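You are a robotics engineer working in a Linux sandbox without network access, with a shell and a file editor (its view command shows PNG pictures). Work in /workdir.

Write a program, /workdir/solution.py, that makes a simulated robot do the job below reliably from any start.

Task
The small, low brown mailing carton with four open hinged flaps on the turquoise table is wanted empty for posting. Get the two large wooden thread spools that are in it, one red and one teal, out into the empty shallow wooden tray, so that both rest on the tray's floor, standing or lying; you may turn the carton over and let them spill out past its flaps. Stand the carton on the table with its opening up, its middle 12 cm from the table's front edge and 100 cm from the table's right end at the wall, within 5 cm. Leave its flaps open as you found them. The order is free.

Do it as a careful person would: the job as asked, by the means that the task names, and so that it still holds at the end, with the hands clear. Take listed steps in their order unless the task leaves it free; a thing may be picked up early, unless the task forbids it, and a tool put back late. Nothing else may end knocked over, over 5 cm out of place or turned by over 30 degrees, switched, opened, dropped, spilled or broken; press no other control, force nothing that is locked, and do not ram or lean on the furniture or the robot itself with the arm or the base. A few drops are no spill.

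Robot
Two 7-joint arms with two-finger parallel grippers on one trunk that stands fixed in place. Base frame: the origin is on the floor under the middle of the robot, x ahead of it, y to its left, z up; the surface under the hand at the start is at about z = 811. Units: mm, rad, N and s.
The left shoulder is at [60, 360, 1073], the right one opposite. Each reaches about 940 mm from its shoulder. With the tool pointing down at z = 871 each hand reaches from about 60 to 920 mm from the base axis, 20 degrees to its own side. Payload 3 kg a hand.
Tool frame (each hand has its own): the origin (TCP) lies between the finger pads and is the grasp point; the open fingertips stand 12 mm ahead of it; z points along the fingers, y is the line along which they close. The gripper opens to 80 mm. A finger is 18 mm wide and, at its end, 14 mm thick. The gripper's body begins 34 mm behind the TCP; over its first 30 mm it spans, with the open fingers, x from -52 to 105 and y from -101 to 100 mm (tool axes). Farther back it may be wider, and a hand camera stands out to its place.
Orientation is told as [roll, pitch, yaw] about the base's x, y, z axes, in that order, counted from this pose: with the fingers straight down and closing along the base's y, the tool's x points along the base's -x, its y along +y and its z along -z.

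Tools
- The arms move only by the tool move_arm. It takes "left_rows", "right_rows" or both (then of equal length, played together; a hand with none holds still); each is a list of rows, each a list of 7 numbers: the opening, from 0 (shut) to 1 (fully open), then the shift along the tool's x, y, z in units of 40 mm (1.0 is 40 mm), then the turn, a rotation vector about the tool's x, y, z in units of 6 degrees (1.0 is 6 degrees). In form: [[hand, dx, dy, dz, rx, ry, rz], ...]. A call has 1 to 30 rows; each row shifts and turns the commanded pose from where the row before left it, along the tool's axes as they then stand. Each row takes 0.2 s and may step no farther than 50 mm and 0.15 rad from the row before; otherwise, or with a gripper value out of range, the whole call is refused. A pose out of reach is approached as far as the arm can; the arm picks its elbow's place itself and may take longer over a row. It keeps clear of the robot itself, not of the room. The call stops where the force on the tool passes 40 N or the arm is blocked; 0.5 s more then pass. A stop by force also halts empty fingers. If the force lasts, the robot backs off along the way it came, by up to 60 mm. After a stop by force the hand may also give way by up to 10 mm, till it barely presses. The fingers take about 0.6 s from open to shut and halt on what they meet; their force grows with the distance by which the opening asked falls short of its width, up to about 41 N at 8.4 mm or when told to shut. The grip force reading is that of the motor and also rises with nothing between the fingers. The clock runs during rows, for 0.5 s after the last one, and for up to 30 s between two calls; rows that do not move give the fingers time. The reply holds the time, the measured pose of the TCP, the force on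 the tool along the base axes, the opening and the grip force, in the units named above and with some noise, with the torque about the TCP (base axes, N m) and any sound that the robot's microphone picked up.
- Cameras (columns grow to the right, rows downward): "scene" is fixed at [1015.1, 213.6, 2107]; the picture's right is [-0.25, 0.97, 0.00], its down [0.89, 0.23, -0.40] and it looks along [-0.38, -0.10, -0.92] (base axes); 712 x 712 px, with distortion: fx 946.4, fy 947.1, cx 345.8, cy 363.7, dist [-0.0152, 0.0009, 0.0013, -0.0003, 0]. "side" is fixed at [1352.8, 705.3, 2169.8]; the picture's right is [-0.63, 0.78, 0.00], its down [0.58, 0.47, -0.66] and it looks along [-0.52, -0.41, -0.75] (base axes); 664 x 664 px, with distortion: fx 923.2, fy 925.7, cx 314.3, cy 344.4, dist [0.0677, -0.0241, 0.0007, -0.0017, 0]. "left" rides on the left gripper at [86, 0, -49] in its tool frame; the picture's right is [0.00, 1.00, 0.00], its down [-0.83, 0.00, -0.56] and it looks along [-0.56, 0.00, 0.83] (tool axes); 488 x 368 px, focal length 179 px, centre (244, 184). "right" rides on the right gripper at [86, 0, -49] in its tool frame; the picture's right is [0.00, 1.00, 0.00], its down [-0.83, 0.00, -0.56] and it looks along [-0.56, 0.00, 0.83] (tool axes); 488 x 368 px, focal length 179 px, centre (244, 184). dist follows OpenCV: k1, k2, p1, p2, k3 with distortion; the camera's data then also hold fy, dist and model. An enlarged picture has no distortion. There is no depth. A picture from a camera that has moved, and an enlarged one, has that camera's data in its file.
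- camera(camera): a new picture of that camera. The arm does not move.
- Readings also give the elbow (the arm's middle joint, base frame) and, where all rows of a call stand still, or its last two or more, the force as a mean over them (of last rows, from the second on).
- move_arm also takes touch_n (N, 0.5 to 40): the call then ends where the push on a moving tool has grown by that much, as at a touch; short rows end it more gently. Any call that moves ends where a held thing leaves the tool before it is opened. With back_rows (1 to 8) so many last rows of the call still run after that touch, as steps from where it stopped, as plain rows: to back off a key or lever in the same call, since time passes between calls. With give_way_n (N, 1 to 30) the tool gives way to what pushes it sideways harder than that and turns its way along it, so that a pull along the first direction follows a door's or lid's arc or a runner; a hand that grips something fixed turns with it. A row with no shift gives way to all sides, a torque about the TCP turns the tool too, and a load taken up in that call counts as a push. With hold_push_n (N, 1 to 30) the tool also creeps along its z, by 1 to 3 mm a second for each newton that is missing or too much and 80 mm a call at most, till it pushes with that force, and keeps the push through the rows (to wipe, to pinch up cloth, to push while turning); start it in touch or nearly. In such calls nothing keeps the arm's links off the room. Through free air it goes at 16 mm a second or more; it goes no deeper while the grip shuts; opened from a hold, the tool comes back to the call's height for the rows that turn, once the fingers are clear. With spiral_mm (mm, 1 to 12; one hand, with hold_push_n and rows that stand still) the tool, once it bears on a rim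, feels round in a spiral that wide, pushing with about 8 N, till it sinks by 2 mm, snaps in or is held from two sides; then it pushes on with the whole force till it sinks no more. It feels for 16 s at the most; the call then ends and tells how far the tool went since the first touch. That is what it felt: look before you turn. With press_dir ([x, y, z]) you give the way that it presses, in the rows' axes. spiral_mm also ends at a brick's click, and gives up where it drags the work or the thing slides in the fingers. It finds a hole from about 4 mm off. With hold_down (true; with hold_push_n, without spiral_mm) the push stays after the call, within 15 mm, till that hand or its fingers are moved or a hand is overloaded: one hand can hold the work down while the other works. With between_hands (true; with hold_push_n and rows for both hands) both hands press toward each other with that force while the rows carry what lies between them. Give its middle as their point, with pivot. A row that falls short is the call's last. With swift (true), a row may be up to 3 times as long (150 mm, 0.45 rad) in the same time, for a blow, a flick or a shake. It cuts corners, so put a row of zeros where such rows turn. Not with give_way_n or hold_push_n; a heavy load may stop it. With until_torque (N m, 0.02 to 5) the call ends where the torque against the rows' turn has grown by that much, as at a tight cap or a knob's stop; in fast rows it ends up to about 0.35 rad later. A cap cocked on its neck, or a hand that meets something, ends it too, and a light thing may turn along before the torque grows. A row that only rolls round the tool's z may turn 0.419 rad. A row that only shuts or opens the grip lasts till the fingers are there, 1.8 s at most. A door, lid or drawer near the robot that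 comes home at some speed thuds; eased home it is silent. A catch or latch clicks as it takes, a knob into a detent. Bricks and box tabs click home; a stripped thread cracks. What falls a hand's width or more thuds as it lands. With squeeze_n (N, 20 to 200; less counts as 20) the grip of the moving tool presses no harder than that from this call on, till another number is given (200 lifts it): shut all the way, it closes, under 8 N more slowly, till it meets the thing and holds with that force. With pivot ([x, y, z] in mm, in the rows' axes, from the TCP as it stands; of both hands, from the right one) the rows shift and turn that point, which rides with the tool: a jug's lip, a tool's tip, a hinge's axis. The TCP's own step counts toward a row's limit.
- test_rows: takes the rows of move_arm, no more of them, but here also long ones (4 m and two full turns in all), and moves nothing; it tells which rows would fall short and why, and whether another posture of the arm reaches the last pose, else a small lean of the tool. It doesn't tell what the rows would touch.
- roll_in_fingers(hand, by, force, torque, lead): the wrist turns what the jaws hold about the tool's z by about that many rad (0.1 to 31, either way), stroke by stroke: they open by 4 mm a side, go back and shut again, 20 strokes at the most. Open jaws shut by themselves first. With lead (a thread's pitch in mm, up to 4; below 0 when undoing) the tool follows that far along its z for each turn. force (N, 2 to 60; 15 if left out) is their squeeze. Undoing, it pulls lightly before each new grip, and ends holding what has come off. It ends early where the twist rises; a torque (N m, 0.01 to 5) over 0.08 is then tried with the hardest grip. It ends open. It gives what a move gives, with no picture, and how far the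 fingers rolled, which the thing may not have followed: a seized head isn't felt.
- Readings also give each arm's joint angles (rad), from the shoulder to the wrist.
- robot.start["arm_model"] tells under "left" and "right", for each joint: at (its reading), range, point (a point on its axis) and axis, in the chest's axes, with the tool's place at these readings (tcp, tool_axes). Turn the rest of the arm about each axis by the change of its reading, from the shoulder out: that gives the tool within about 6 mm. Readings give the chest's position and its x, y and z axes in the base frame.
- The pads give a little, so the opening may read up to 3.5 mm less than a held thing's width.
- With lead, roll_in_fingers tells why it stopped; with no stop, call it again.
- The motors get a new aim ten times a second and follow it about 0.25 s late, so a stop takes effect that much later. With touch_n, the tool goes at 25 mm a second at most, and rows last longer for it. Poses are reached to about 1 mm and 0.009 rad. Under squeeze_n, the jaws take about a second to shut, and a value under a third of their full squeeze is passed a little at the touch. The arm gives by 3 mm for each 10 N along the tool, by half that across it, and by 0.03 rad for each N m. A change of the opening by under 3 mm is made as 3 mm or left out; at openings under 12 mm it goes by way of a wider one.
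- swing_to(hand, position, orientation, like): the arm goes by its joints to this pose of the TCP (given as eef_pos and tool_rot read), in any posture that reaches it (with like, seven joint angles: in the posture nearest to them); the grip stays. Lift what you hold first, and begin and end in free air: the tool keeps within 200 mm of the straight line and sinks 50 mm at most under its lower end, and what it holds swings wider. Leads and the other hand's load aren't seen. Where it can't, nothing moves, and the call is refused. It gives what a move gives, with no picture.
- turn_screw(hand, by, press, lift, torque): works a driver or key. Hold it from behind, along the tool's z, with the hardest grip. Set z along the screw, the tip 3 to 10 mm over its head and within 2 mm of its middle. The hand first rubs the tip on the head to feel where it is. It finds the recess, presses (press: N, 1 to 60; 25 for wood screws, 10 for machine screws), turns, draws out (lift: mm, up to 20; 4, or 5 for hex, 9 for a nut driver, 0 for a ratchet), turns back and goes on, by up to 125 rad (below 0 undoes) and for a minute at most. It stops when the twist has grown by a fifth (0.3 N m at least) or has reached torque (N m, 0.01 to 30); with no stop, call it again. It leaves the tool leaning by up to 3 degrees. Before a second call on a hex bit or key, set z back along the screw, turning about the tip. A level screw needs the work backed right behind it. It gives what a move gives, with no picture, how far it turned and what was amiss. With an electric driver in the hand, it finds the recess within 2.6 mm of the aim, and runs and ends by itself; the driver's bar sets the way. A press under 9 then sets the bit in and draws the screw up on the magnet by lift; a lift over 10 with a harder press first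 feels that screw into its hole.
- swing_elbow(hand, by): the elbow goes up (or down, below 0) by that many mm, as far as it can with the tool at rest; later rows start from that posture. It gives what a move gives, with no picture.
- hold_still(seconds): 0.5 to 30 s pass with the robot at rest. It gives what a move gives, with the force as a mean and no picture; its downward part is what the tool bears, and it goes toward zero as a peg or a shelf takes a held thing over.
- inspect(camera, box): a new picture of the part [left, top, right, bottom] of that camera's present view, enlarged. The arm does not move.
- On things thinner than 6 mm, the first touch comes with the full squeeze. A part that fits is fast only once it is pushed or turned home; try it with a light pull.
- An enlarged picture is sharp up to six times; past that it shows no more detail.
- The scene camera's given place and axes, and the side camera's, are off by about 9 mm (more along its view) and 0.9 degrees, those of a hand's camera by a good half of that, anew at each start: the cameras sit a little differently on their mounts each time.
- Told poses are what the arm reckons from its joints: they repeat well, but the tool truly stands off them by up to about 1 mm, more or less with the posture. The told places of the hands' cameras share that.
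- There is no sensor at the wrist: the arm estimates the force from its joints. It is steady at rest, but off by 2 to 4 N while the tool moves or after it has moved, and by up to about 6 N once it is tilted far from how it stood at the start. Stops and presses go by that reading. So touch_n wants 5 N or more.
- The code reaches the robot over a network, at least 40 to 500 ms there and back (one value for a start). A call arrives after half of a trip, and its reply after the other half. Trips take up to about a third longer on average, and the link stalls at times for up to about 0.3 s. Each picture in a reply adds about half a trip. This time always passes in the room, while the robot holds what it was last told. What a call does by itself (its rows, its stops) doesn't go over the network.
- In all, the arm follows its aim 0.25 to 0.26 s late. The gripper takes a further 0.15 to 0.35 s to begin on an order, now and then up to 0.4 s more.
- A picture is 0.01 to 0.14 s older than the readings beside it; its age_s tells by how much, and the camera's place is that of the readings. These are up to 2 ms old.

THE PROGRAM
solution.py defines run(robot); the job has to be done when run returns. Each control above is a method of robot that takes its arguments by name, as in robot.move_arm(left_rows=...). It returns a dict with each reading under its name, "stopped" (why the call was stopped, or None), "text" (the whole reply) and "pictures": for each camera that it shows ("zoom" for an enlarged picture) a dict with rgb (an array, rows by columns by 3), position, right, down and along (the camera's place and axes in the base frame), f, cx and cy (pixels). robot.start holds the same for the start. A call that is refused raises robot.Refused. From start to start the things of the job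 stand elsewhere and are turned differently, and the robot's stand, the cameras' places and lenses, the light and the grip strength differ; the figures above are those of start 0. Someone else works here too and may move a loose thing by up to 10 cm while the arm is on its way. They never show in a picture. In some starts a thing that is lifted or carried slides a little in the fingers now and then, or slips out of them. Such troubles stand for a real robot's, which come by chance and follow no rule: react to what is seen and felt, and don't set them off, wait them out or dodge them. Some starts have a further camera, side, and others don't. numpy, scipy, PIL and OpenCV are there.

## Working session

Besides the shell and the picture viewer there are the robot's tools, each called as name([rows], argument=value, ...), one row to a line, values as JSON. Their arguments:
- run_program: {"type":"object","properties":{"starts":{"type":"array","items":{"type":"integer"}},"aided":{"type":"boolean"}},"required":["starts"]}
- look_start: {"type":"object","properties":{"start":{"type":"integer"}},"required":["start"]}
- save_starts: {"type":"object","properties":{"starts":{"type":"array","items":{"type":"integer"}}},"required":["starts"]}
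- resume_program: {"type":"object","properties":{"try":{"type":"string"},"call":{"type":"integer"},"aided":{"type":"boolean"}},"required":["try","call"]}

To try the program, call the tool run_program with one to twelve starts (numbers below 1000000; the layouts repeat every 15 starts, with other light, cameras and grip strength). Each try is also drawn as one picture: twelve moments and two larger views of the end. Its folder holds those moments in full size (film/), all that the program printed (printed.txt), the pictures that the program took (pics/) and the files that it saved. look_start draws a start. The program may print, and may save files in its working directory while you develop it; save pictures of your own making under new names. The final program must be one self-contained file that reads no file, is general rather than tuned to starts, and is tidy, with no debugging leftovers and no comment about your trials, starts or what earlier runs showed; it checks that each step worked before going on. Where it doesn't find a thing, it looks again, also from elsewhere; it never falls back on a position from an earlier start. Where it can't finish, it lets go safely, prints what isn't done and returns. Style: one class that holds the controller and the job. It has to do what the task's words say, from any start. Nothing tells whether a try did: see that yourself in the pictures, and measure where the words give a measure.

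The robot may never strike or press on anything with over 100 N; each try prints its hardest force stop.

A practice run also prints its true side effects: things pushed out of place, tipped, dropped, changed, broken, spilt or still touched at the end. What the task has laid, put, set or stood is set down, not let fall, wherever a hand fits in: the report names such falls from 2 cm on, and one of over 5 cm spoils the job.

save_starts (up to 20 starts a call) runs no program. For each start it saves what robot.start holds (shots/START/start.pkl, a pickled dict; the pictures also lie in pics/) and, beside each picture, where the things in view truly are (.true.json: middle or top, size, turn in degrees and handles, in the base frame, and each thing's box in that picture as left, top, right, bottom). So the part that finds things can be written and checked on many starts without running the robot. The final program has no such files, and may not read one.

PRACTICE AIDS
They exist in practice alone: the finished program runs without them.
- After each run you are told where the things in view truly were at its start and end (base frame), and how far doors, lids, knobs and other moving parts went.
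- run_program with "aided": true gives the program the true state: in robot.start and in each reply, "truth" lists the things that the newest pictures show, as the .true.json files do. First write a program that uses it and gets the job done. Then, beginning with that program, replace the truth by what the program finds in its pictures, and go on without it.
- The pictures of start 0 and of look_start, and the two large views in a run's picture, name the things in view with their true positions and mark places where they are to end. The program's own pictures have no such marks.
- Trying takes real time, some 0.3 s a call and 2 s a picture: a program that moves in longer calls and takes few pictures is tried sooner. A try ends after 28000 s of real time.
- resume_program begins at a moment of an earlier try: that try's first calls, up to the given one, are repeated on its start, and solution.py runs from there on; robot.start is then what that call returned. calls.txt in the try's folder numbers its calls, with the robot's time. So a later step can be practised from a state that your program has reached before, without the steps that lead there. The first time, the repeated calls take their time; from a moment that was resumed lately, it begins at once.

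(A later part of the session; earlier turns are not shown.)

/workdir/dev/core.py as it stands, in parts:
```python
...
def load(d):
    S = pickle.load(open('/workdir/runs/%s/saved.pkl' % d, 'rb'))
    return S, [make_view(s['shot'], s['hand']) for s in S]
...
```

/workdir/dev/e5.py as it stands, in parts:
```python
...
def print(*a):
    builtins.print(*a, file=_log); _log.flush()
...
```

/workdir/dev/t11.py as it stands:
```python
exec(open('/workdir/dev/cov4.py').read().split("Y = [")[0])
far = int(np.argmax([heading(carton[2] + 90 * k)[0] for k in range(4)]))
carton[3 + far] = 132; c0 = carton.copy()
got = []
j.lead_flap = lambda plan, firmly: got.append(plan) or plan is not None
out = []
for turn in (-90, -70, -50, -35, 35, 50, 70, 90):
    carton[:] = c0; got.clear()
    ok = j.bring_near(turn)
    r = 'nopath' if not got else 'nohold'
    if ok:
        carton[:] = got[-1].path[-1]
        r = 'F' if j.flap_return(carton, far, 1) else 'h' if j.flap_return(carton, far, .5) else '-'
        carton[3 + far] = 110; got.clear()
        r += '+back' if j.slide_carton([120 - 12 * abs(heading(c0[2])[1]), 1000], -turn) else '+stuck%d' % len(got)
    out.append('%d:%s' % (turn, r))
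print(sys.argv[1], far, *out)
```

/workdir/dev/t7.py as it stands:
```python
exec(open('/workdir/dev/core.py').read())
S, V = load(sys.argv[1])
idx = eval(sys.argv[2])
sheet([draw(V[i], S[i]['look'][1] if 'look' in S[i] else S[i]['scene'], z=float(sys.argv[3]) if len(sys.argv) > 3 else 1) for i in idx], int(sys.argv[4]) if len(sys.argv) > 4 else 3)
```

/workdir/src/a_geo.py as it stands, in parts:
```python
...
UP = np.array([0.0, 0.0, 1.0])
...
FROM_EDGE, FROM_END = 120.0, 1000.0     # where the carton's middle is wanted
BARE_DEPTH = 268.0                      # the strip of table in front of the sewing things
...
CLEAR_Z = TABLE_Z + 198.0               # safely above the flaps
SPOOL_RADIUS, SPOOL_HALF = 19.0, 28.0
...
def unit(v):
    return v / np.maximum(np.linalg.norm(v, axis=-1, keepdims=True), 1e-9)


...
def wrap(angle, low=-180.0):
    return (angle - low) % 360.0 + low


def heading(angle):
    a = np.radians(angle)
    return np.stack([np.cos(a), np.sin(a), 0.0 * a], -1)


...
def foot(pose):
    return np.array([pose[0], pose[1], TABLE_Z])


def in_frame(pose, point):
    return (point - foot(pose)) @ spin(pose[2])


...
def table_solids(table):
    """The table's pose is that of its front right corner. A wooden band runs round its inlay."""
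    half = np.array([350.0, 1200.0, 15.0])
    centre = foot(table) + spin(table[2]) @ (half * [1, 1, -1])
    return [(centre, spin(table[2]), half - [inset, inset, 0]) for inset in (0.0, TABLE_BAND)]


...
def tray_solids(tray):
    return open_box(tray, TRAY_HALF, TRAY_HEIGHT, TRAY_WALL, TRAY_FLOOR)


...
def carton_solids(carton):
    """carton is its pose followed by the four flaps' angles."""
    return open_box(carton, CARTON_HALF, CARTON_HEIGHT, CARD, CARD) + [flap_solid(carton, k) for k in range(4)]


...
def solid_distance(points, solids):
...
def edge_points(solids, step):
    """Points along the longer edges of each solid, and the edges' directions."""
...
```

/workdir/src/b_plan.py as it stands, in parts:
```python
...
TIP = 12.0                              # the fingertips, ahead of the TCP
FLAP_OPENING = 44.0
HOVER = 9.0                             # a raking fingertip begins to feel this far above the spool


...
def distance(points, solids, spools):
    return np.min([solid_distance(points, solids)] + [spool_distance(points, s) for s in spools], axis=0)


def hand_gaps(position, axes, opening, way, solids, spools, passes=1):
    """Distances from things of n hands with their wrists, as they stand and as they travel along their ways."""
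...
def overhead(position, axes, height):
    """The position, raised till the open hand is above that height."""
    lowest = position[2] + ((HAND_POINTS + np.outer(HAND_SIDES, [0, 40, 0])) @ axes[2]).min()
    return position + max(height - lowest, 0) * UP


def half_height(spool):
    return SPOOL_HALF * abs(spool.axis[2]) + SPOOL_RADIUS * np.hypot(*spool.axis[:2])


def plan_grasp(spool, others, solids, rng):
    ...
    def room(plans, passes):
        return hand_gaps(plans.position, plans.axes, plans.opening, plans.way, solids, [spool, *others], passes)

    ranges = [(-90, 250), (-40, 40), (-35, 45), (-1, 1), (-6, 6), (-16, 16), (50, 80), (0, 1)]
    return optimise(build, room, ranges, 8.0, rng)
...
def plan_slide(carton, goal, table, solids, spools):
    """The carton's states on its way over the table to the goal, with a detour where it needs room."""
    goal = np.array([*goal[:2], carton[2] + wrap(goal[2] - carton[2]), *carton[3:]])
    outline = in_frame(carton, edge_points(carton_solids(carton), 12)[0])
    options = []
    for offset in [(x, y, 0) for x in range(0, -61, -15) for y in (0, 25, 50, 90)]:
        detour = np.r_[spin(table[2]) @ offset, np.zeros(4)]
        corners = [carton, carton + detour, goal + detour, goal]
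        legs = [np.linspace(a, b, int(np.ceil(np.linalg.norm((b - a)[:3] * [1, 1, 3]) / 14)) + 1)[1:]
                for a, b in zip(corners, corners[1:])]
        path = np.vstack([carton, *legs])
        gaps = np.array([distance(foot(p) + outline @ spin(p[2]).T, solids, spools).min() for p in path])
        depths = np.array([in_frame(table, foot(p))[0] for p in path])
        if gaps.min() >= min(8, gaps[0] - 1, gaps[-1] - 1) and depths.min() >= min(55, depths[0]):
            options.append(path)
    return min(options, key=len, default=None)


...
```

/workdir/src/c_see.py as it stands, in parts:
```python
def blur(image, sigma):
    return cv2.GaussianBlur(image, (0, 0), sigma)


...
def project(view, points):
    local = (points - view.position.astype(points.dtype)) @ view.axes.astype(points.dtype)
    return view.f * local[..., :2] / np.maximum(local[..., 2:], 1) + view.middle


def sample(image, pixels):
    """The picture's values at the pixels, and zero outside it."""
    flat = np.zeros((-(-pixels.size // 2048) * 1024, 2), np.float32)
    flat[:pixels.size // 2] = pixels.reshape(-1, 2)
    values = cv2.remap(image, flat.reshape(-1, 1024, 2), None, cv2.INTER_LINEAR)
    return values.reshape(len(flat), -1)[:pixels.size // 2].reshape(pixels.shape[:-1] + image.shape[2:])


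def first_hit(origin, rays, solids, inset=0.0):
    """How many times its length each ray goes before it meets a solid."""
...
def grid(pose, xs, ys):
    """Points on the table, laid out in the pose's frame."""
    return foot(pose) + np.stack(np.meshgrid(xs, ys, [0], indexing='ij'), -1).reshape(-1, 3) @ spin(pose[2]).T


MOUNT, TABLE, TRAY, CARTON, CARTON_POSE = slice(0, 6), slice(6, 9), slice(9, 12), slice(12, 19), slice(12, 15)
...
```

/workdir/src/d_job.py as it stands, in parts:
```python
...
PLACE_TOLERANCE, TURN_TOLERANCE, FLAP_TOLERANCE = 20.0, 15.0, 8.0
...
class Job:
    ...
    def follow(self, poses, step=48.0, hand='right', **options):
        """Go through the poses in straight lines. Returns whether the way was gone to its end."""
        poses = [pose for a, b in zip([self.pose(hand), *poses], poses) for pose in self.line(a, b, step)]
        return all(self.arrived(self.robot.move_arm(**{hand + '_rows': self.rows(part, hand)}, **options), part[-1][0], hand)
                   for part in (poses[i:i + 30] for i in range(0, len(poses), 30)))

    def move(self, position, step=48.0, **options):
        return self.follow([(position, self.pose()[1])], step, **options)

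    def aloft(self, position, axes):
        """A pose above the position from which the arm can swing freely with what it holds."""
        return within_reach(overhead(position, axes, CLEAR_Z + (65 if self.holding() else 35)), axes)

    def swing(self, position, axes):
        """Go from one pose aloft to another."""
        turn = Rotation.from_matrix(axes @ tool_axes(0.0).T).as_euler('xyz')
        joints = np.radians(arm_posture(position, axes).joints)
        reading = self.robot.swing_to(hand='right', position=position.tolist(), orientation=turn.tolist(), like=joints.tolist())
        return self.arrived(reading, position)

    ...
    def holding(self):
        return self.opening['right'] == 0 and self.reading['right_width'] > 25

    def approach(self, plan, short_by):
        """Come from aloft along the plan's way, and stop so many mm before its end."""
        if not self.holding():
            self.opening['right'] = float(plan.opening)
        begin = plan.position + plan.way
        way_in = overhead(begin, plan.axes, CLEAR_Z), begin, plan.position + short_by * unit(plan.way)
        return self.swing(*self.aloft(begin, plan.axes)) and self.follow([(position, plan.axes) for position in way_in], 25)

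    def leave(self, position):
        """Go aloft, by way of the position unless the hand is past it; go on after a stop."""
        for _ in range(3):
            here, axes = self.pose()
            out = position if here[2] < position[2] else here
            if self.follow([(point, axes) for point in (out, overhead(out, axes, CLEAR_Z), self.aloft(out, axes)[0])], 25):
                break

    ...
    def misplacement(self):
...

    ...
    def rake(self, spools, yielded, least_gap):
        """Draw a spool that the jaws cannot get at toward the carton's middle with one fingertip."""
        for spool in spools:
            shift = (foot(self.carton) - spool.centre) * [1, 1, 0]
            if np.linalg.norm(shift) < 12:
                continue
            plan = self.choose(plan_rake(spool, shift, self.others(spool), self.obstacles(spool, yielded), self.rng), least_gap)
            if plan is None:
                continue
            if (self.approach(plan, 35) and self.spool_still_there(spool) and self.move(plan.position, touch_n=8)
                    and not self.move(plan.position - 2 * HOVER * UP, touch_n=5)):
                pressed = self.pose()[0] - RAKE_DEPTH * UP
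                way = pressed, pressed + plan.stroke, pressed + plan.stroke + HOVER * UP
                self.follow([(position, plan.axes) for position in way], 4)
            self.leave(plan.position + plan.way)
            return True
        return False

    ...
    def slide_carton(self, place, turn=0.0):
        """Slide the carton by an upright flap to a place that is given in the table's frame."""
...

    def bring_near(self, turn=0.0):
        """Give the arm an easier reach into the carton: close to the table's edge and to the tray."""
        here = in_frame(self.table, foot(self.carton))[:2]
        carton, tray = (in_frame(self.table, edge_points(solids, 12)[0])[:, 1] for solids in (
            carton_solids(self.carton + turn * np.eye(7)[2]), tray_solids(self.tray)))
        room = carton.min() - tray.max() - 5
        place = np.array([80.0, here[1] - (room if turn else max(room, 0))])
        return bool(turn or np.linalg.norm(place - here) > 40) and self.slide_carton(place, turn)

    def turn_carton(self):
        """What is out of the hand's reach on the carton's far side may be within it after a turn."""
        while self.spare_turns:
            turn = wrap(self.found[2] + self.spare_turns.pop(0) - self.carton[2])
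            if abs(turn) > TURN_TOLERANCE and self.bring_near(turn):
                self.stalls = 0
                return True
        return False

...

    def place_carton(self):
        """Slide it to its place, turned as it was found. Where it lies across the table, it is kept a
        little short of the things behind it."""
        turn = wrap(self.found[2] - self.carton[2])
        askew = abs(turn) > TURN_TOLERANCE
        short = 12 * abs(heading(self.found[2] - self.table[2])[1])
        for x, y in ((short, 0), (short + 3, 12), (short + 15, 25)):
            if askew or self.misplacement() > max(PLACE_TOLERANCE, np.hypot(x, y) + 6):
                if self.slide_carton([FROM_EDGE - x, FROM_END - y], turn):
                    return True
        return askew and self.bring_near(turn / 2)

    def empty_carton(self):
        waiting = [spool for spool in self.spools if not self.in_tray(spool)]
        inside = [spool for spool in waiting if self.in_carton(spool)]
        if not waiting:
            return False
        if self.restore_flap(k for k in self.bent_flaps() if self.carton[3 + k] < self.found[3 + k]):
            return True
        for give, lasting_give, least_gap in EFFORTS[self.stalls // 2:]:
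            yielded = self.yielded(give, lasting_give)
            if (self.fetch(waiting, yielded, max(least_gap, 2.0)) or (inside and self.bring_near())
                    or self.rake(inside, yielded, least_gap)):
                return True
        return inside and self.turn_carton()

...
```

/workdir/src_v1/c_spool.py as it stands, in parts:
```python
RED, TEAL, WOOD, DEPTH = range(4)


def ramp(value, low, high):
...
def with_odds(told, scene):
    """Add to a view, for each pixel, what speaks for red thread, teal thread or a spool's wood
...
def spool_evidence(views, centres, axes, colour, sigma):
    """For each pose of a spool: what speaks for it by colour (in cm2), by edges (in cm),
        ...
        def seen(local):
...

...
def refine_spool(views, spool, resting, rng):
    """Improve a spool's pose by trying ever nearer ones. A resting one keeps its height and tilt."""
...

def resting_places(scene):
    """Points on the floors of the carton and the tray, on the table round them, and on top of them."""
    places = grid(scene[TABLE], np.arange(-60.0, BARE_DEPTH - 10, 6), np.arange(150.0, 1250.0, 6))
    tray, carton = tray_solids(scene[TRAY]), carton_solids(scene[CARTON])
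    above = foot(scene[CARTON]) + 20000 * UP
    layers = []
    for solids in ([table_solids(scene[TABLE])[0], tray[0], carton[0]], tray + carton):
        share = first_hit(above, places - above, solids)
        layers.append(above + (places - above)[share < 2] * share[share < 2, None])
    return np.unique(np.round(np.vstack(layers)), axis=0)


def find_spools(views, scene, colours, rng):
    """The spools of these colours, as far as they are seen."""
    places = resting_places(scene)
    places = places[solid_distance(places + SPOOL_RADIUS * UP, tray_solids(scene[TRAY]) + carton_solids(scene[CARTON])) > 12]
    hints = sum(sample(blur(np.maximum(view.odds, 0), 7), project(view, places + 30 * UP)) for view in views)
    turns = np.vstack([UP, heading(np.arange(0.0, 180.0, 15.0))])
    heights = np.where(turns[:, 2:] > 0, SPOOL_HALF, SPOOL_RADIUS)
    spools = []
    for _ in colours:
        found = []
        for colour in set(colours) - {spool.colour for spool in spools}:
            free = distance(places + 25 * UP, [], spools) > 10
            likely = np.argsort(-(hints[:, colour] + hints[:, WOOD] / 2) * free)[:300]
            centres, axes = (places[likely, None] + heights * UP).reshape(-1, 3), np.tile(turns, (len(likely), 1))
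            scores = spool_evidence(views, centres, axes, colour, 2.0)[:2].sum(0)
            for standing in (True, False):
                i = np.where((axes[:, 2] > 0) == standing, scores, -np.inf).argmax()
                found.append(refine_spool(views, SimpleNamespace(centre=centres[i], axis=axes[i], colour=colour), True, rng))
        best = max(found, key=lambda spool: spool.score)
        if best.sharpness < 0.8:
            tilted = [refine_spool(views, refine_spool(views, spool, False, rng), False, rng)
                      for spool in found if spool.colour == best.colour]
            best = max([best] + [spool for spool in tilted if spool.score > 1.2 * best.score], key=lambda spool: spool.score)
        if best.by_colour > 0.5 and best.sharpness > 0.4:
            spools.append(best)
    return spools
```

```bash
cd /workdir && grep -n -E "^ACT|  spool|MOVED|^LOOK|SHORT" runs/024_start50/log.txt | grep -v "spool . tray" | sed -e 's/LOOK \([0-9]*\) [0-9]* tray \[[^]]*\]/LOOK \1/' -e 's/w [0-9.]* F.*stopped.*/TOUCH/' | cut -c1-175 | sed -n '8,200p'; python3 - <<'E'
import pickle
S = pickle.load(open('/workdir/runs/024_start50/saved.pkl','rb'))
last=None
for i,s in enumerate(S):
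    for t in s['truth'] or []:
        if 'stitch length' in t['name'] and t['now']!=last: last=t['now']; print(i, s['t'], t)
E
```

```text
48:  spool T [ 52.2 -87.6  32. ] [0.0, 0.0, 1.0] c 9.1 s 1.16 err [0.4 0.7 0. ] tilt 0
51:ACT grasp [643.5 108.9 864.9] [-116.6  -11.9   -1.7] gap 6.7
61:ACT drop [735.9 193.4 811. ] x 0
77:LOOK 14 carton [643.1 137.3  88.9 163.2 109.6 109.9 109.7] err [0.1 0.3]
78:  spool T [ 48.5 -85.9  32. ] [0.0, 0.0, 1.0] c 4.2 s 0.80 err [1. 1. 0.] tilt 0
79:  spool R [  87.2 -107.3   38. ] [0.18, 0.08, 0.98] c 6.5 s 0.54 err [23.1 39.3  6. ] tilt 0
83:ACT flap [499.4 140.2 970.9] [88.9 19.6  0. ] gap 20.0
117:LOOK 20 carton [617.9  43.8  89.1 163.6 109.3 110.2 109.5] err [-0.1 -0.2]
118:  spool T [ 48.1 -85.8  32. ] [0.0, 0.0, 1.0] c 14.1 s 0.75 err [0.4 0.6 0. ] tilt 0
129:ACT rake [706.7  98.8 896.6] [-40.1 -23.5  -0.1] gap 4.8
132:    go r [698.   89.3 941.5] [-40. -24.  -0.] err [ 0.1  0.9 12.6] w 0.0 F [-2.9, -4.1, 19.9] t 248.2 dq 1 q3 1 ey 149   SHORT
134:    go r [ 654.    36.2 1078.4] [-40. -23.   0.] err [  0.2  -0.5 -12.2] w 0.0 F [-0.1, -0.2, 0.1] t 250.8 dq 0 q3 -0 ey 96   SHORT
158:LOOK 33 carton [617.9  43.9  89.1 163.4 109.3 110.1 109.6] err [-0.1 -0.1]
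159:  spool T [ 48.8 -86.4  32. ] [0.0, 0.0, 1.0] c 13.8 s 0.74 err [1.  1.3 0. ] tilt 0
170:ACT rake [711.6  93.  893.8] [ -8.8 -10.2 -16.7] gap 4.0
173:    go r [712.   94.4 942.6] [ -9. -10. -17.] err [ 0.8  1.6 13.8] w 0.0 F [-2.4, -3.1, 19.3] t 339.7 dq 1 q3 -0 ey 161   SHORT
175:    go r [ 709.7   91.4 1074. ] [ -9. -10. -17.] err [  0.1  -0.8 -13.8] w 0.0 F [-0.4, -1.2, 0.2] t 342.2 dq 0 q3 0 ey 145   SHORT
200:LOOK 46 carton [617.7  43.9  89.1 163.7 109.3 110.2 109.7] err [-0.3 -0.1]
201:  spool T [ 49.2 -86.7  32. ] [0.0, 0.0, 1.0] c 14.3 s 0.77 err [1.2 0.7 0. ] tilt 0
210:ACT rake [692.2  88.9 890. ] [-36.9 -12.2   2.7] gap 3.7
213:    go r [690.7  86.2 936.4] [-37. -13.   2.] err [-0.2  0.3 11.5] w 18.1 F [-1.7, -2.6, 18.4] t 425.1 dq 0 q3 0 ey 154   SHORT
215:    go r [ 687.3   73.1 1071.7] [-37. -12.   3.] err [  2.6   0.9 -12.3] w 17.8 F [-0.7, -1.5, -0.5] t 427.5 dq 0 q3 -0 ey 135   SHORT
240:LOOK 59 carton [617.7  43.9  89.2 163.9 109.1 110.3 109.7] err [-0.3 -0.1]
241:  spool T [ 49.4 -86.9  32. ] [0.0, 0.0, 1.0] c 15.2 s 0.75 err [1.3 1.  0. ] tilt 0
242:  spool R [ 53.2 -90.7  80.1] [0.19, -0.18, 0.96] c 61.2 s 0.54 err [-0.9 -0.3 -7.9] tilt 0
251:ACT grasp [719.4 109.  914.6] [135.8   5.6  19.6] gap 4.1
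261:ACT drop [708.8 -15.5 811. ] x 0
276:LOOK 73 carton [644.   71.8  83.6 168.7 109.  110.2 133. ] err [-1.   0.8]
277:  spool R [-62.5 -57.6  32. ] [0.0, 0.0, 1.0] c 5.2 s 0.93 err [0.2 0.2 0. ] tilt 0
278:  spool T [-62.9  94.9  32. ] [0.0, 0.0, 1.0] c 3.1 s 0.92 err [-0.3 -1.1  0. ] tilt 0
282:ACT rake [726.8  -8.1 924.8] [-110.4  -38.7  -18.5] gap 4.8
301:LOOK 79 carton [643.8  71.3  83.7 168.1 108.7 109.7 133. ] err [-1.2  0.3]
302:  spool R [-28.5 -25.1  23. ] [0.7, 0.71, 0.0] c 42.9 s 0.90 err [-0.3  1.3  1. ] tilt 90
303:  spool T [-61.9  95.   32. ] [0.0, 0.0, 1.0] c 8.2 s 1.01 err [-0.4 -0.8  0. ] tilt 0
308:ACT rake [572.2  44.  874.3] [-59.4  29.4   5.2] gap 3.1
327:LOOK 85 carton [643.9  71.5  83.7 167.8 108.7 109.7 132.9] err [-1.1  0.5]
328:  spool R [-28.6 -25.2  23. ] [0.7, 0.71, 0.0] c 42.8 s 0.90 err [-0.2  1.3  1. ] tilt 90
329:  spool T [-61.8  94.6  32. ] [0.0, 0.0, 1.0] c 7.8 s 1.02 err [ 0.  -0.6  0. ] tilt 0
333:ACT rake [700.9  61.8 886. ] [-67.2 -14.9   2.1] gap 5.4
352:LOOK 91 carton [643.6  72.9  83.7 167.7 108.8 109.7 132.8] err [-1.4 -0.1]
353:  spool R [-13.5 -15.2  23. ] [0.71, 0.71, 0.0] c 43.3 s 0.90 err [0.2 0.9 1. ] tilt 90
354:  spool T [-61.4  94.8  32. ] [0.0, 0.0, 1.0] c 7.7 s 1.01 err [0.7 0.2 0. ] tilt 0
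357:ACT grasp [651.   69.6 839.1] [102.5  -3.9  18.8] gap 5.1
368:ACT set [ 663.1 -206.3  839.9] [102.6  -4.   18.8] gap 13.8
392:LOOK 98 carton [643.5  73.   83.7 167.7 108.8 109.7 132.8] err [-1.5 -0. ]
394:  spool T [-61.4  95.1  32. ] [0.0, 0.0, 1.0] c 7.8 s 0.98 err [0.3 0.3 0. ] tilt 0
405:ACT rake [580.9  45.7 879.5] [-63.   18.6   3.1] gap 4.6
424:LOOK 104 carton [643.4  72.9  83.7 167.8 112.2 109.7 132.7] err [-1.6 -0.1]
425:  spool T [-33.8  56.6  23. ] [0.59, -0.81, 0.0] c 42.1 s 0.90 err [0.4 0.4 1. ] tilt 90
437:ACT rake [628.6  77.  880.4] [-60.8  -6.9   2.4] gap 4.0
457:LOOK 110 carton [644.4  73.2  83.7 167.8 112.1 109.7 132.7] err [-0.6  0.2]
458:  spool T [-7.2 14.7 32. ] [0.0, 0.0, 1.0] c 4.3 s 1.15 err [-0.   0.7  0. ] tilt 180
461:ACT grasp [628.6  68.1 851.9] [-72.3   3.5  12.1] gap 7.2
471:ACT set [ 652.5 -140.8  853. ] [-64.1   3.3  12.3] gap 14.1
493:LOOK 117 carton [644.4  73.2  83.7 167.7 112.1 109.6 132.7] err [-0.6  0.2]
499:ACT flap [632.4 -35.1 975.9] [ -6.3 -19.6   0. ] gap 20.0
519:LOOK 123 carton [616.4 113.3  38.8 167.5 112.7 108.9 133.8] err [-1.6  0.3]
523:ACT flap [679.6 -53.  955.2] [ 38.8 -43.8 -25. ] gap 12.0
544:LOOK 129 carton [616.  113.8  38.9 167.3 112.7 108.8 109.8] err [-1.  -0.2]
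548:ACT flap [532.1  46.1 976.2] [-51.1 -18.8   0. ] gap 20.0
570:LOOK 135 carton [646.5 255.2  88.9 162.1 112.7 108.6 109.8] err [-0.5  0.2]
2 13.3 {'name': 'cream sewing machine stitch length dial', 'centre': [829.0, 192.0, 916.0], 'handles': [[822.0, 192.0, 916.0]], 'moves': 'turns', 'axis': [1.0, 0.0, 0.0], 'pivot': [838.0, 192.0, 916.0], 'now': 90.0, 'shut_open': [0.0, 180.0]}
135 1041.5 {'name': 'cream sewing machine stitch length dial', 'centre': [829.0, 192.0, 916.0], 'handles': [[822.0, 192.0, 916.0]], 'moves': 'turns', 'axis': [1.0, 0.0, 0.0], 'pivot': [838.0, 192.0, 916.0], 'now': 53.5, 'shut_open': [0.0, 180.0]}
```

```bash
cd /workdir && sed -n '243,268p;548,562p' runs/024_start50/log.txt | sed -e 's/dq.*ey [0-9]*//' | cut -c1-170
```

```text
  plan none 5 [] NO
  plan none 5 [] NO
  plan flap 5 [20.  20.   5.9 20. ] -> 0 [457.5  46.2 962.5] [89.2 34.5  0. ] 44 cost 0.0 
  plan flap 5 [20.  20.  20.   5.9] -> 0 [615.8 -81.8 967.2] [ -0.8 -35.    0. ] 44 cost 0.0 
  plan flap 5 [-70.3 -74.7 -76.3 -80.9] NO
  plan flap 5 [-58.6 -64.6 -57.7 -63.7] NO
  plan grasp 2.0 [-8. -8. -8. -8.] NO
  plan grasp 2.0 [4.1 3.8 3.7 1.8] -> 0 [719.4 109.  914.6] [135.8   5.6  19.6] 80 cost 118.9 
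ACT grasp [719.4 109.  914.6] [135.8   5.6  19.6] gap 4.1
    go r [ 699.3  120.7 1064.5] [136.   6.  19.] err [ 0.2  0.5 -0.1] w 79.5 F [0.2, -2.0, -0.9] t 511.3    
        truth [[710, 96, 899, -178, 0], [704, 91, 843, -172, 0], 'C', [618, 44, 859, 179, 0], 165, 110, 110, 110, 'T', [665, -220]]
    go r [713.2 111.1 960.2] [136.   5.  20.] err [-0.2 -1.3  1.1] w 79.5 F [0.3, -2.1, 1.1] t 513.5    
  last look shift [-4.8  0.3  0. ] c -0.1 s 0.61 outline 31.5 shot 72
    go r [719.1 109.1 914. ] [136.   5.  20.] err [-0.3  0.1 -0.6] w 79.5 F [1.0, -2.2, 0.5] t 516.7    
    go r [719.1 109.3 915.4] [136.   5.  20.] err [0.  0.2 1.4] w 53.5 F [1.3, -2.4, 3.8] t 522.6    
        truth [[713, 105, 902, -166, 5], [703, 90, 843, -160, 0], 'C', [619, 38, 859, -177, 0], 167, 110, 110, 108, 'T', [665, -220]]
    go r [ 689.9  111.7 1091.2] [136.   5.  20.] err [ 0.4 -1.3 -1.8] w 41.9 F [1.1, -1.2, -1.7] t 525.4    
        truth [[684, 115, 1075, -155, 13], [579, 49, 856, -114, 43], 'C', [641, 88, 946, 170, 43], 167, 110, 110, 133, 'T', [665, -220]]
ACT drop [708.8 -15.5 811. ] x 0
    go r [ 708.3  -15.1 1060.5] [136.   5.  19.] err [-0.5  0.4  0.5] w 41.1 F [-2.0, -0.7, -0.3] t 527.4    
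        truth [[701, -11, 1046, -148, 15], [538, -8, 853, -134, 46], 'C', [624, 3, 931, 164, 46], 168, 110, 110, 130, 'T', [665, -220]]
    go r [ 709.   -15.4 1060. ] [136.   5.  20.] err [ 0.7 -0.3 -0.5] w 80.0 F [0.0, -1.6, -0.6] t 528.8   THUD 
        truth [[690, 11, 847, -142, 15], [543, 21, 843, -132, 0], 'C', [645, 71, 859, 173, 0], 169, 110, 110, 133, 'T', [665, -220]]
    go r [ 709.   -15.3 1060.1] [136.   5.  20.] err [0.  0.1 0.1] w 80.0 F [0.0, -1.5, -0.6] t 530.4    
        truth [[694, 3, 843, -142, 0], [543, 21, 843, -132, 0], 'C', [645, 71, 859, 173, 0], 169, 110, 110, 133, 'T', [665, -220]]
    go r [ 644.6   56.8 1080.8] [-155.   -0.    0.] err [-0.3  0.2 -0.2] w 80.0 F [-0.4, -1.5, -0.2] t 533.2    
ACT flap [532.1  46.1 976.2] [-51.1 -18.8   0. ] gap 20.0
    go r [ 513.9   30.3 1072.5] [-51. -19.   0.] err [ 0.6 -0.6 -0.2] w 80.0 F [0.8, -0.5, -1.6] t 1022.9    
    go r [ 514.3   31.9 1043. ] [-51. -19.  -0.] err [-0.3 -0.1  0.5] w 43.9 F [-0.7, -2.4, -0.1] t 1024.6    
  support 0.84 carton 1 shot 134
    go r [532.5  46.6 975.8] [-51. -19.  -0.] err [ 0.4  0.5 -0.4] w 43.9 F [-1.4, -2.0, 0.8] t 1028.7    
    go r [532.4  46.7 976. ] [-51. -19.  -0.] err [-0.1  0.1  0.2] w 3.3 F [-1.4, -2.0, 0.7] t 1030.6    
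        truth [[672, -224, 834, -153, 90], [652, -142, 844, 12, 180], 'C', [617, 114, 859, 129, 0], 170, 114, 109, 110, 'T', [665, -220]]
    go r [642.1 147.  977.1] [ -1. -18.   0.] err [-0.5 -0.4  0.9] w 3.3 F [-3.1, -2.5, 0.1] t 1034.4    
        truth [[672, -224, 834, -153, 90], [652, -142, 844, 12, 180], 'C', [647, 255, 860, 179, 1], 163, 114, 108, 110, 'T', [665, -220]]
    go r [641.9 147.1 976. ] [ -1. -19.  -0.] err [-0.2  0.1 -1.1] w 43.4 F [-2.2, -1.7, 1.3] t 1035.8    
        truth [[672, -224, 834, -153, 90], [652, -142, 844, 12, 180], 'C', [647, 255, 859, 179, 0], 163, 114, 109, 110, 'T', [665, -220]]
    go r [ 641.7  123.1 1072.7] [ -1. -19.  -0.] err [ 0.4 -0.1  0. ] w 43.4 F [-1.4, -1.4, -0.2] t 1037.9    
    go r [ 641.7  123.1 1072.8] [ -1. -19.  -0.] err [0.  0.  0.1] w 80.0 F [-1.4, -1.4, -0.2] t 1039.3    
    go r [ 614.6  266.3 1080.6] [-35. -20.  -2.] err [-0.1 -0.2 -0.4] w 80.0 F [-0.8, -1.6, 0.1] t 1041.5    
    go r [ 642.   224.8 1081. ] [ 84.  10. -12.] err [ 0.  -0.6  0. ] w 80.0 F [-1.7, -0.8, -0.6] t 1045.9    
```

```bash
cd /workdir && python3 dev/t7.py 024_start50 "[14,15,16,22,23,24]" 1 3
```

```text
(no output)
```

View /workdir/view/v.png

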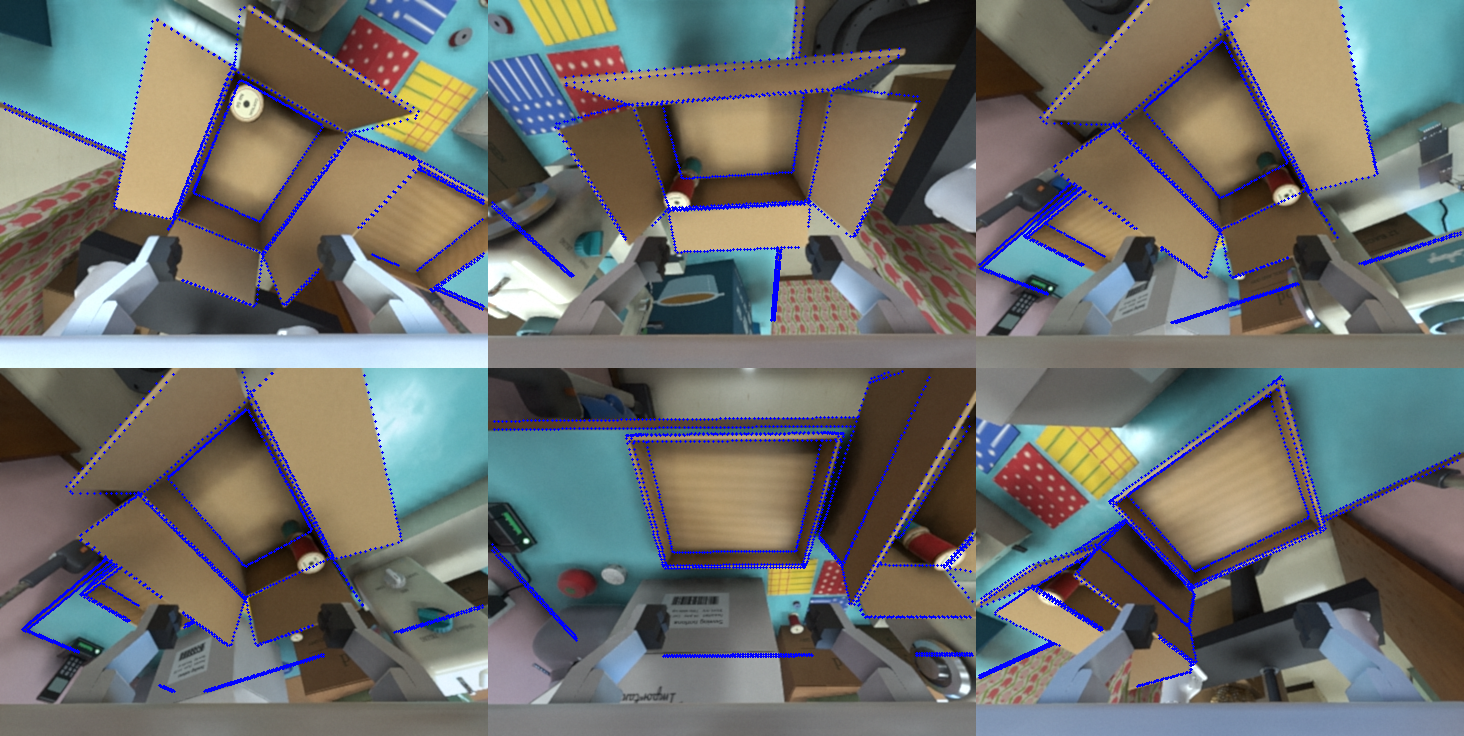

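```bash
cd /workdir && cp -r src src_v2 && python3 - <<'E'
p='src/c_spool.py'
s=open(p).read()
old=s[s.index("def resting_places(scene):"):]
new='''def resting_places(scene):
    """Points on the floors of the carton and the tray, on the table round them, and on top of them."""
    places = grid(scene[TABLE], np.arange(-60.0, BARE_DEPTH - 10, 6), np.arange(150.0, 1250.0, 6))
    tray, carton = tray_solids(scene[TRAY]), carton_solids(scene[CARTON])
    above = foot(scene[CARTON]) + 20000 * UP
    layers = []
    for solids in ([table_solids(scene[TABLE])[0], tray[0], carton[0]], tray + carton):
        share = first_hit(above, places - above, solids)
        layers.append(above + (places - above)[share < 2] * share[share < 2, None])
    places = np.unique(np.round(np.vstack(layers)), axis=0)
    return places[solid_distance(places + SPOOL_RADIUS * UP, tray + carton) > 12]


def find_spool(views, places, colour, others, rng):
    """The likeliest pose of a spool, standing, lying or leaning, beside the others or on top of them."""
    places = places[distance(places + 25 * UP, [], others) > 10]
    hints = sum(sample(blur(np.maximum(view.odds, 0), 7), project(view, places + 30 * UP)) for view in views)
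    likely = np.vstack([places[np.argsort(-hints[:, colour] - hints[:, WOOD] / 2)[:300]],
                        *(other.centre + half_height(other) * UP + 7 * heading(np.arange(0, 360, 60)) for other in others)])
    turns = np.vstack([UP, heading(np.arange(0.0, 180.0, 15.0))])
    heights = np.where(turns[:, 2:] > 0, SPOOL_HALF, SPOOL_RADIUS)
    centres, axes = (likely[:, None] + heights * UP).reshape(-1, 3), np.tile(turns, (len(likely), 1))
    scores = spool_evidence(views, centres, axes, colour, 2.0)[:2].sum(0)
    resting = [refine_spool(views, SimpleNamespace(centre=centres[i], axis=axes[i], colour=colour), True, rng)
               for i in (np.where((axes[:, 2] > 0) == standing, scores, -np.inf).argmax() for standing in (True, False))]
    best = likeliest(resting)
    if best.sharpness < CLEAR_SHARPNESS:
        leaning = [refine_spool(views, refine_spool(views, spool, False, rng), False, rng) for spool in resting]
        best = likeliest([best] + [spool for spool in leaning if spool.score > 1.2 * best.score])
    return best


def likeliest(spools):
    return max(spools, key=lambda spool: spool.score)


def credible(spools):
    return [spool for spool in spools if spool.by_colour > 0.5 and spool.sharpness > 0.4]


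def find_spools(views, scene, colours, rng):
    """The spools of these colours, as far as they are seen. A doubtful one is sought again beside the other."""
    places = resting_places(scene)
    spools = sorted((find_spool(views, places, colour, [], rng) for colour in colours), key=lambda spool: spool.sharpness)
    for i, spool in enumerate(spools):
        others = credible(spools[:i] + spools[i + 1:])
        if others and (spool.sharpness < CLEAR_SHARPNESS or distance(spool.centre, [], others) < 10):
            spools[i] = find_spool(views, places, spool.colour, others, rng)
    return credible(spools)
'''
s=s.replace(old,new)
s=s.replace("RED, TEAL, WOOD, DEPTH = range(4)\n","RED, TEAL, WOOD, DEPTH = range(4)\nCLEAR_SHARPNESS = 0.8                   # of a spool's outline where its pose is right\n")
open(p,'w').write(s)

p='src/b_plan.py'
s=open(p).read()
s=s.replace("""        return hand_gaps(plans.position, plans.axes, plans.opening, plans.way, solids, [spool, *others], passes)

    ranges""","""        across = np.outer(plans.opening, np.linspace(-0.5, 0.5, 16))[..., None] * plans.axes[:, None, :, 1]
        between_tips = (plans.position + TIP * plans.axes[..., 2])[:, None] + across
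        return np.hstack([hand_gaps(plans.position, plans.axes, plans.opening, plans.way, solids, [spool, *others], passes),
                          distance(between_tips, solids, others)])

    ranges""")
s=s.replace("""        if gaps.min() >= min(8, gaps[0] - 1, gaps[-1] - 1) and depths.min() >= min(55, depths[0]):
""","""        needed = np.minimum(np.clip(gaps[-1] - 1, 3, 8), gaps[0] - 1 + 4 * np.arange(len(path)))
        if (gaps >= needed).all() and depths.min() >= min(LEAST_DEPTH, depths[0]):
""")
s=s.replace("FLAP_OPENING = 44.0\n","FLAP_OPENING = 44.0\nLEAST_DEPTH = 55.0                      # the carton's middle stays this far inside the table's edge\n")
open(p,'w').write(s)

p='src/d_job.py'
s=open(p).read()
old=s[s.index("    def approach(self, plan, short_by):"):s.index("    def leave(self")]
new='''    def approach(self, plan, short_by):
        """Come from aloft along the plan's way, and stop so many mm before its end. An empty hand feels its way."""
        care = {}
        if not self.holding():
            self.opening['right'], care = float(plan.opening), {'touch_n': 12}
        begin = plan.position + plan.way
        return (self.swing(*self.aloft(begin, plan.axes))
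                and self.follow([(position, plan.axes) for position in (overhead(begin, plan.axes, CLEAR_Z), begin)], 25)
                and self.move(plan.position + short_by * unit(plan.way), 25, **care))

'''
s=s.replace(old,new)
old=s[s.index("    def bring_near(self"):s.index("    def turn_carton(self")]
new='''    def bring_near(self, turn=0.0):
        """Give the arm an easier reach into the carton: close to the table's edge and to the tray."""
        here = in_frame(self.table, foot(self.carton))[:2]
        carton, tray = (in_frame(self.table, edge_points(solids, 12)[0]) for solids in (
            carton_solids(self.carton + turn * np.eye(7)[2]), tray_solids(self.tray)))
        behind, beside = BARE_DEPTH - carton[:, 0].max() - 6, carton[:, 1].min() - tray[:, 1].max() - 6
        place = np.array([min(80, here[0] + behind), here[1] - (beside if turn else max(beside, 0))])
        return bool(turn or np.linalg.norm(place - here) > 40) and self.slide_carton(place, turn)

'''
s=s.replace(old,new)
old=s[s.index("    def place_carton(self"):s.index("    def empty_carton(self")]
new='''    def place_carton(self):
        """Slide it to its place, turned as it was found, or as near as the things behind it allow."""
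        turn = wrap(self.found[2] - self.carton[2])
        askew = abs(turn) > TURN_TOLERANCE
        for x, y in ((0, 0), (12, 0), (12, 12), (24, 12), (12, 28), (36, 0), (28, 24)):
            if askew or self.misplacement() > max(PLACE_TOLERANCE, np.hypot(x, y) + 6):
                if self.slide_carton([FROM_EDGE - x, FROM_END - y], turn):
                    return True
        return askew and self.bring_near(turn / 2)

'''
s=s.replace(old,new)
s=s.replace("""            if np.linalg.norm(shift) < 12:
                continue
""","""            overhanging = in_frame(self.table, spool.centre)[0] < -22
            if overhanging or np.linalg.norm(shift) < 12:
                continue
""")
open(p,'w').write(s)
E
cat > dev/t12.py <<'E'
# regression of find_spools over saved looks
exec(open('/workdir/dev/core.py').read())
import time
for d in sys.argv[1:]:
    S, V = load(d); looks = {}
    for i, s in enumerate(S):
        if 'look' in s: looks.setdefault(s['look'][0], []).append(i)
    row = []; t0 = time.time(); last = None
    for n, idx in looks.items():
        idx = idx[:5]; scene = S[idx[0]]['look'][1]
        T = {tuple(t['centre']): t for i in idx for t in S[i]['truth'] or [] if t['name'] == 'large wooden thread spool'}
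        key = sorted(np.round(np.array(list(T)) / 8).tolist())
        if key == last: continue
        last = key
        sp = find_spools([with_odds(V[i], scene) for i in idx], scene, {RED, TEAL}, np.random.default_rng(1))
        row.append('%d:' % n + ','.join('%s%.0f/%.2f' % ('RT'[s.colour], min(np.linalg.norm(s.centre - c) for c in T), s.sharpness) for s in sp) + ('!' * (len(T) - len(sp))))
    print(d, ' '.join(row), '%.1fs' % ((time.time() - t0) / len(row)), flush=True)
E
export OMP_NUM_THREADS=1 OPENBLAS_NUM_THREADS=1; (python3 dev/t12.py 024_start50 023_start35 024_start49 > dev/c4.txt & python3 dev/t12.py 023_start30 023_start46 020_start25 020_start20 > dev/c5.txt; wait); cat dev/c4.txt dev/c5.txt; for n in 4 5 1 0 8 3; do echo $n; done | xargs -P2 -n1 python3 dev/t11.py
```

```text
024_start50 2:T1/1.13,R1/1.16 8:R1/1.08,T1/1.16 14:R1/0.99,T1/0.80 20:R1/0.95,T1/0.70 73:T1/0.92,R0/0.93 79:R2/0.90,T1/1.01 91:R1/0.90,T1/1.01 98:R1/0.80,T0/0.98 104:R1/0.83,T1/0.90 110:R1/0.83,T1/1.16 117:R2/0.84,T1/1.14 1.6s
023_start35 2:R1/1.14,T1/1.14 8:T1/0.85,R1/1.11 14:T1/0.93,R1/1.14 20:R2/0.83,T1/0.91 26:R2/0.77,T1/0.91 56:R2/0.79,T1/0.90 62:R2/0.79,T1/0.91 68:R2/0.80,T1/0.96 74:R2/0.79,T1/0.96 86:T1/0.96,R1/1.18 92:R2/0.82,T1/0.96 98:R1/0.85,T1/0.95 104:R1/0.82,T1/0.97 111:R1/0.93,T1/0.95 1.7s
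024_start49 2:R0/1.12,T0/1.19 8:R0/1.16,T0/1.17 14:T1/0.99,R0/1.06 20:T1/0.95,R0/1.03 26:T1/0.98,R0/1.16 32:T1/0.92,R0/1.13 45:T1/0.86,R1/1.17 51:T1/0.87,R1/0.89 57:T1/0.87,R1/0.94 64:T1/0.85,R1/0.92 1.1s
023_start30 2:T0/1.08,R0/1.12 8:T1/0.95,R0/1.07 14:R1/0.92,T1/0.97 20:T1/0.89,R1/0.91 26:T1/0.84,R1/0.93 32:T1/0.79,R2/0.91 50:T1/0.85,R1/0.90 56:T2/0.86,R2/0.93 62:R2/0.93,T1/0.96 68:R1/0.93,T1/0.94 74:R2/0.91,T1/0.94 81:T1/0.86,R1/0.93 1.2s
023_start46 2:R0/1.02,T0/1.15 8:T1/1.19,R0/1.19 14:R1/1.14,T1/1.18 20:T1/1.00,R0/1.13 26:R1/0.94,T1/1.01 32:R1/0.87,T1/0.98 38:T1/0.65,R1/0.91 44:T1/0.84,R1/0.87 50:T1/0.86,R1/0.88 56:T1/0.85,R1/0.91 62:T1/0.90,R1/0.95 69:R1/0.89,T1/0.90 75:R1/0.90,T1/0.93 87:R2/0.84,T1/0.96 93:R2/0.87,T1/0.99 99:R2/0.84,T1/0.99 105:R2/0.87,T1/0.98 112:R2/0.90,T1/0.97 1.2s
020_start25 2:R1/1.16,T1/1.19 9:T1/1.02,R1/1.16 15:R1/0.87,T1/1.02 21:R1/0.93,T1/1.04 27:R1/0.96,T1/1.11 33:R1/0.94,T1/1.10 40:R2/0.85,T1/1.15 1.2s
020_start20 2:T2/1.13,R1/1.18 9:T1/1.08,R1/1.17 15:T1/1.06,R1/1.18 22:T1/0.96,R1/1.09 1.2s
4 2 -90:nohold -70:nohold -50:F+back -35:-+back 35:-+back 50:nohold 70:nohold 90:nohold
5 3 -90:nopath -70:nopath -50:nopath -35:-+back 35:-+back 50:-+back 70:-+stuck1 90:nohold
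1 1 -90:nohold -70:F+back -50:F+back -35:-+back 35:-+back 50:nopath 70:nopath 90:nopath
0 2 -90:nohold -70:nohold -50:F+back -35:-+back 35:-+back 50:-+stuck1 70:nohold 90:nohold
8 2 -90:nohold -70:F+stuck1 -50:F+back -35:-+back 35:-+back 50:-+stuck1 70:nohold 90:nohold
3 2 -90:nohold -70:nohold -50:F+back -35:-+back 35:-+back 50:-+stuck1 70:nohold 90:nohold
```

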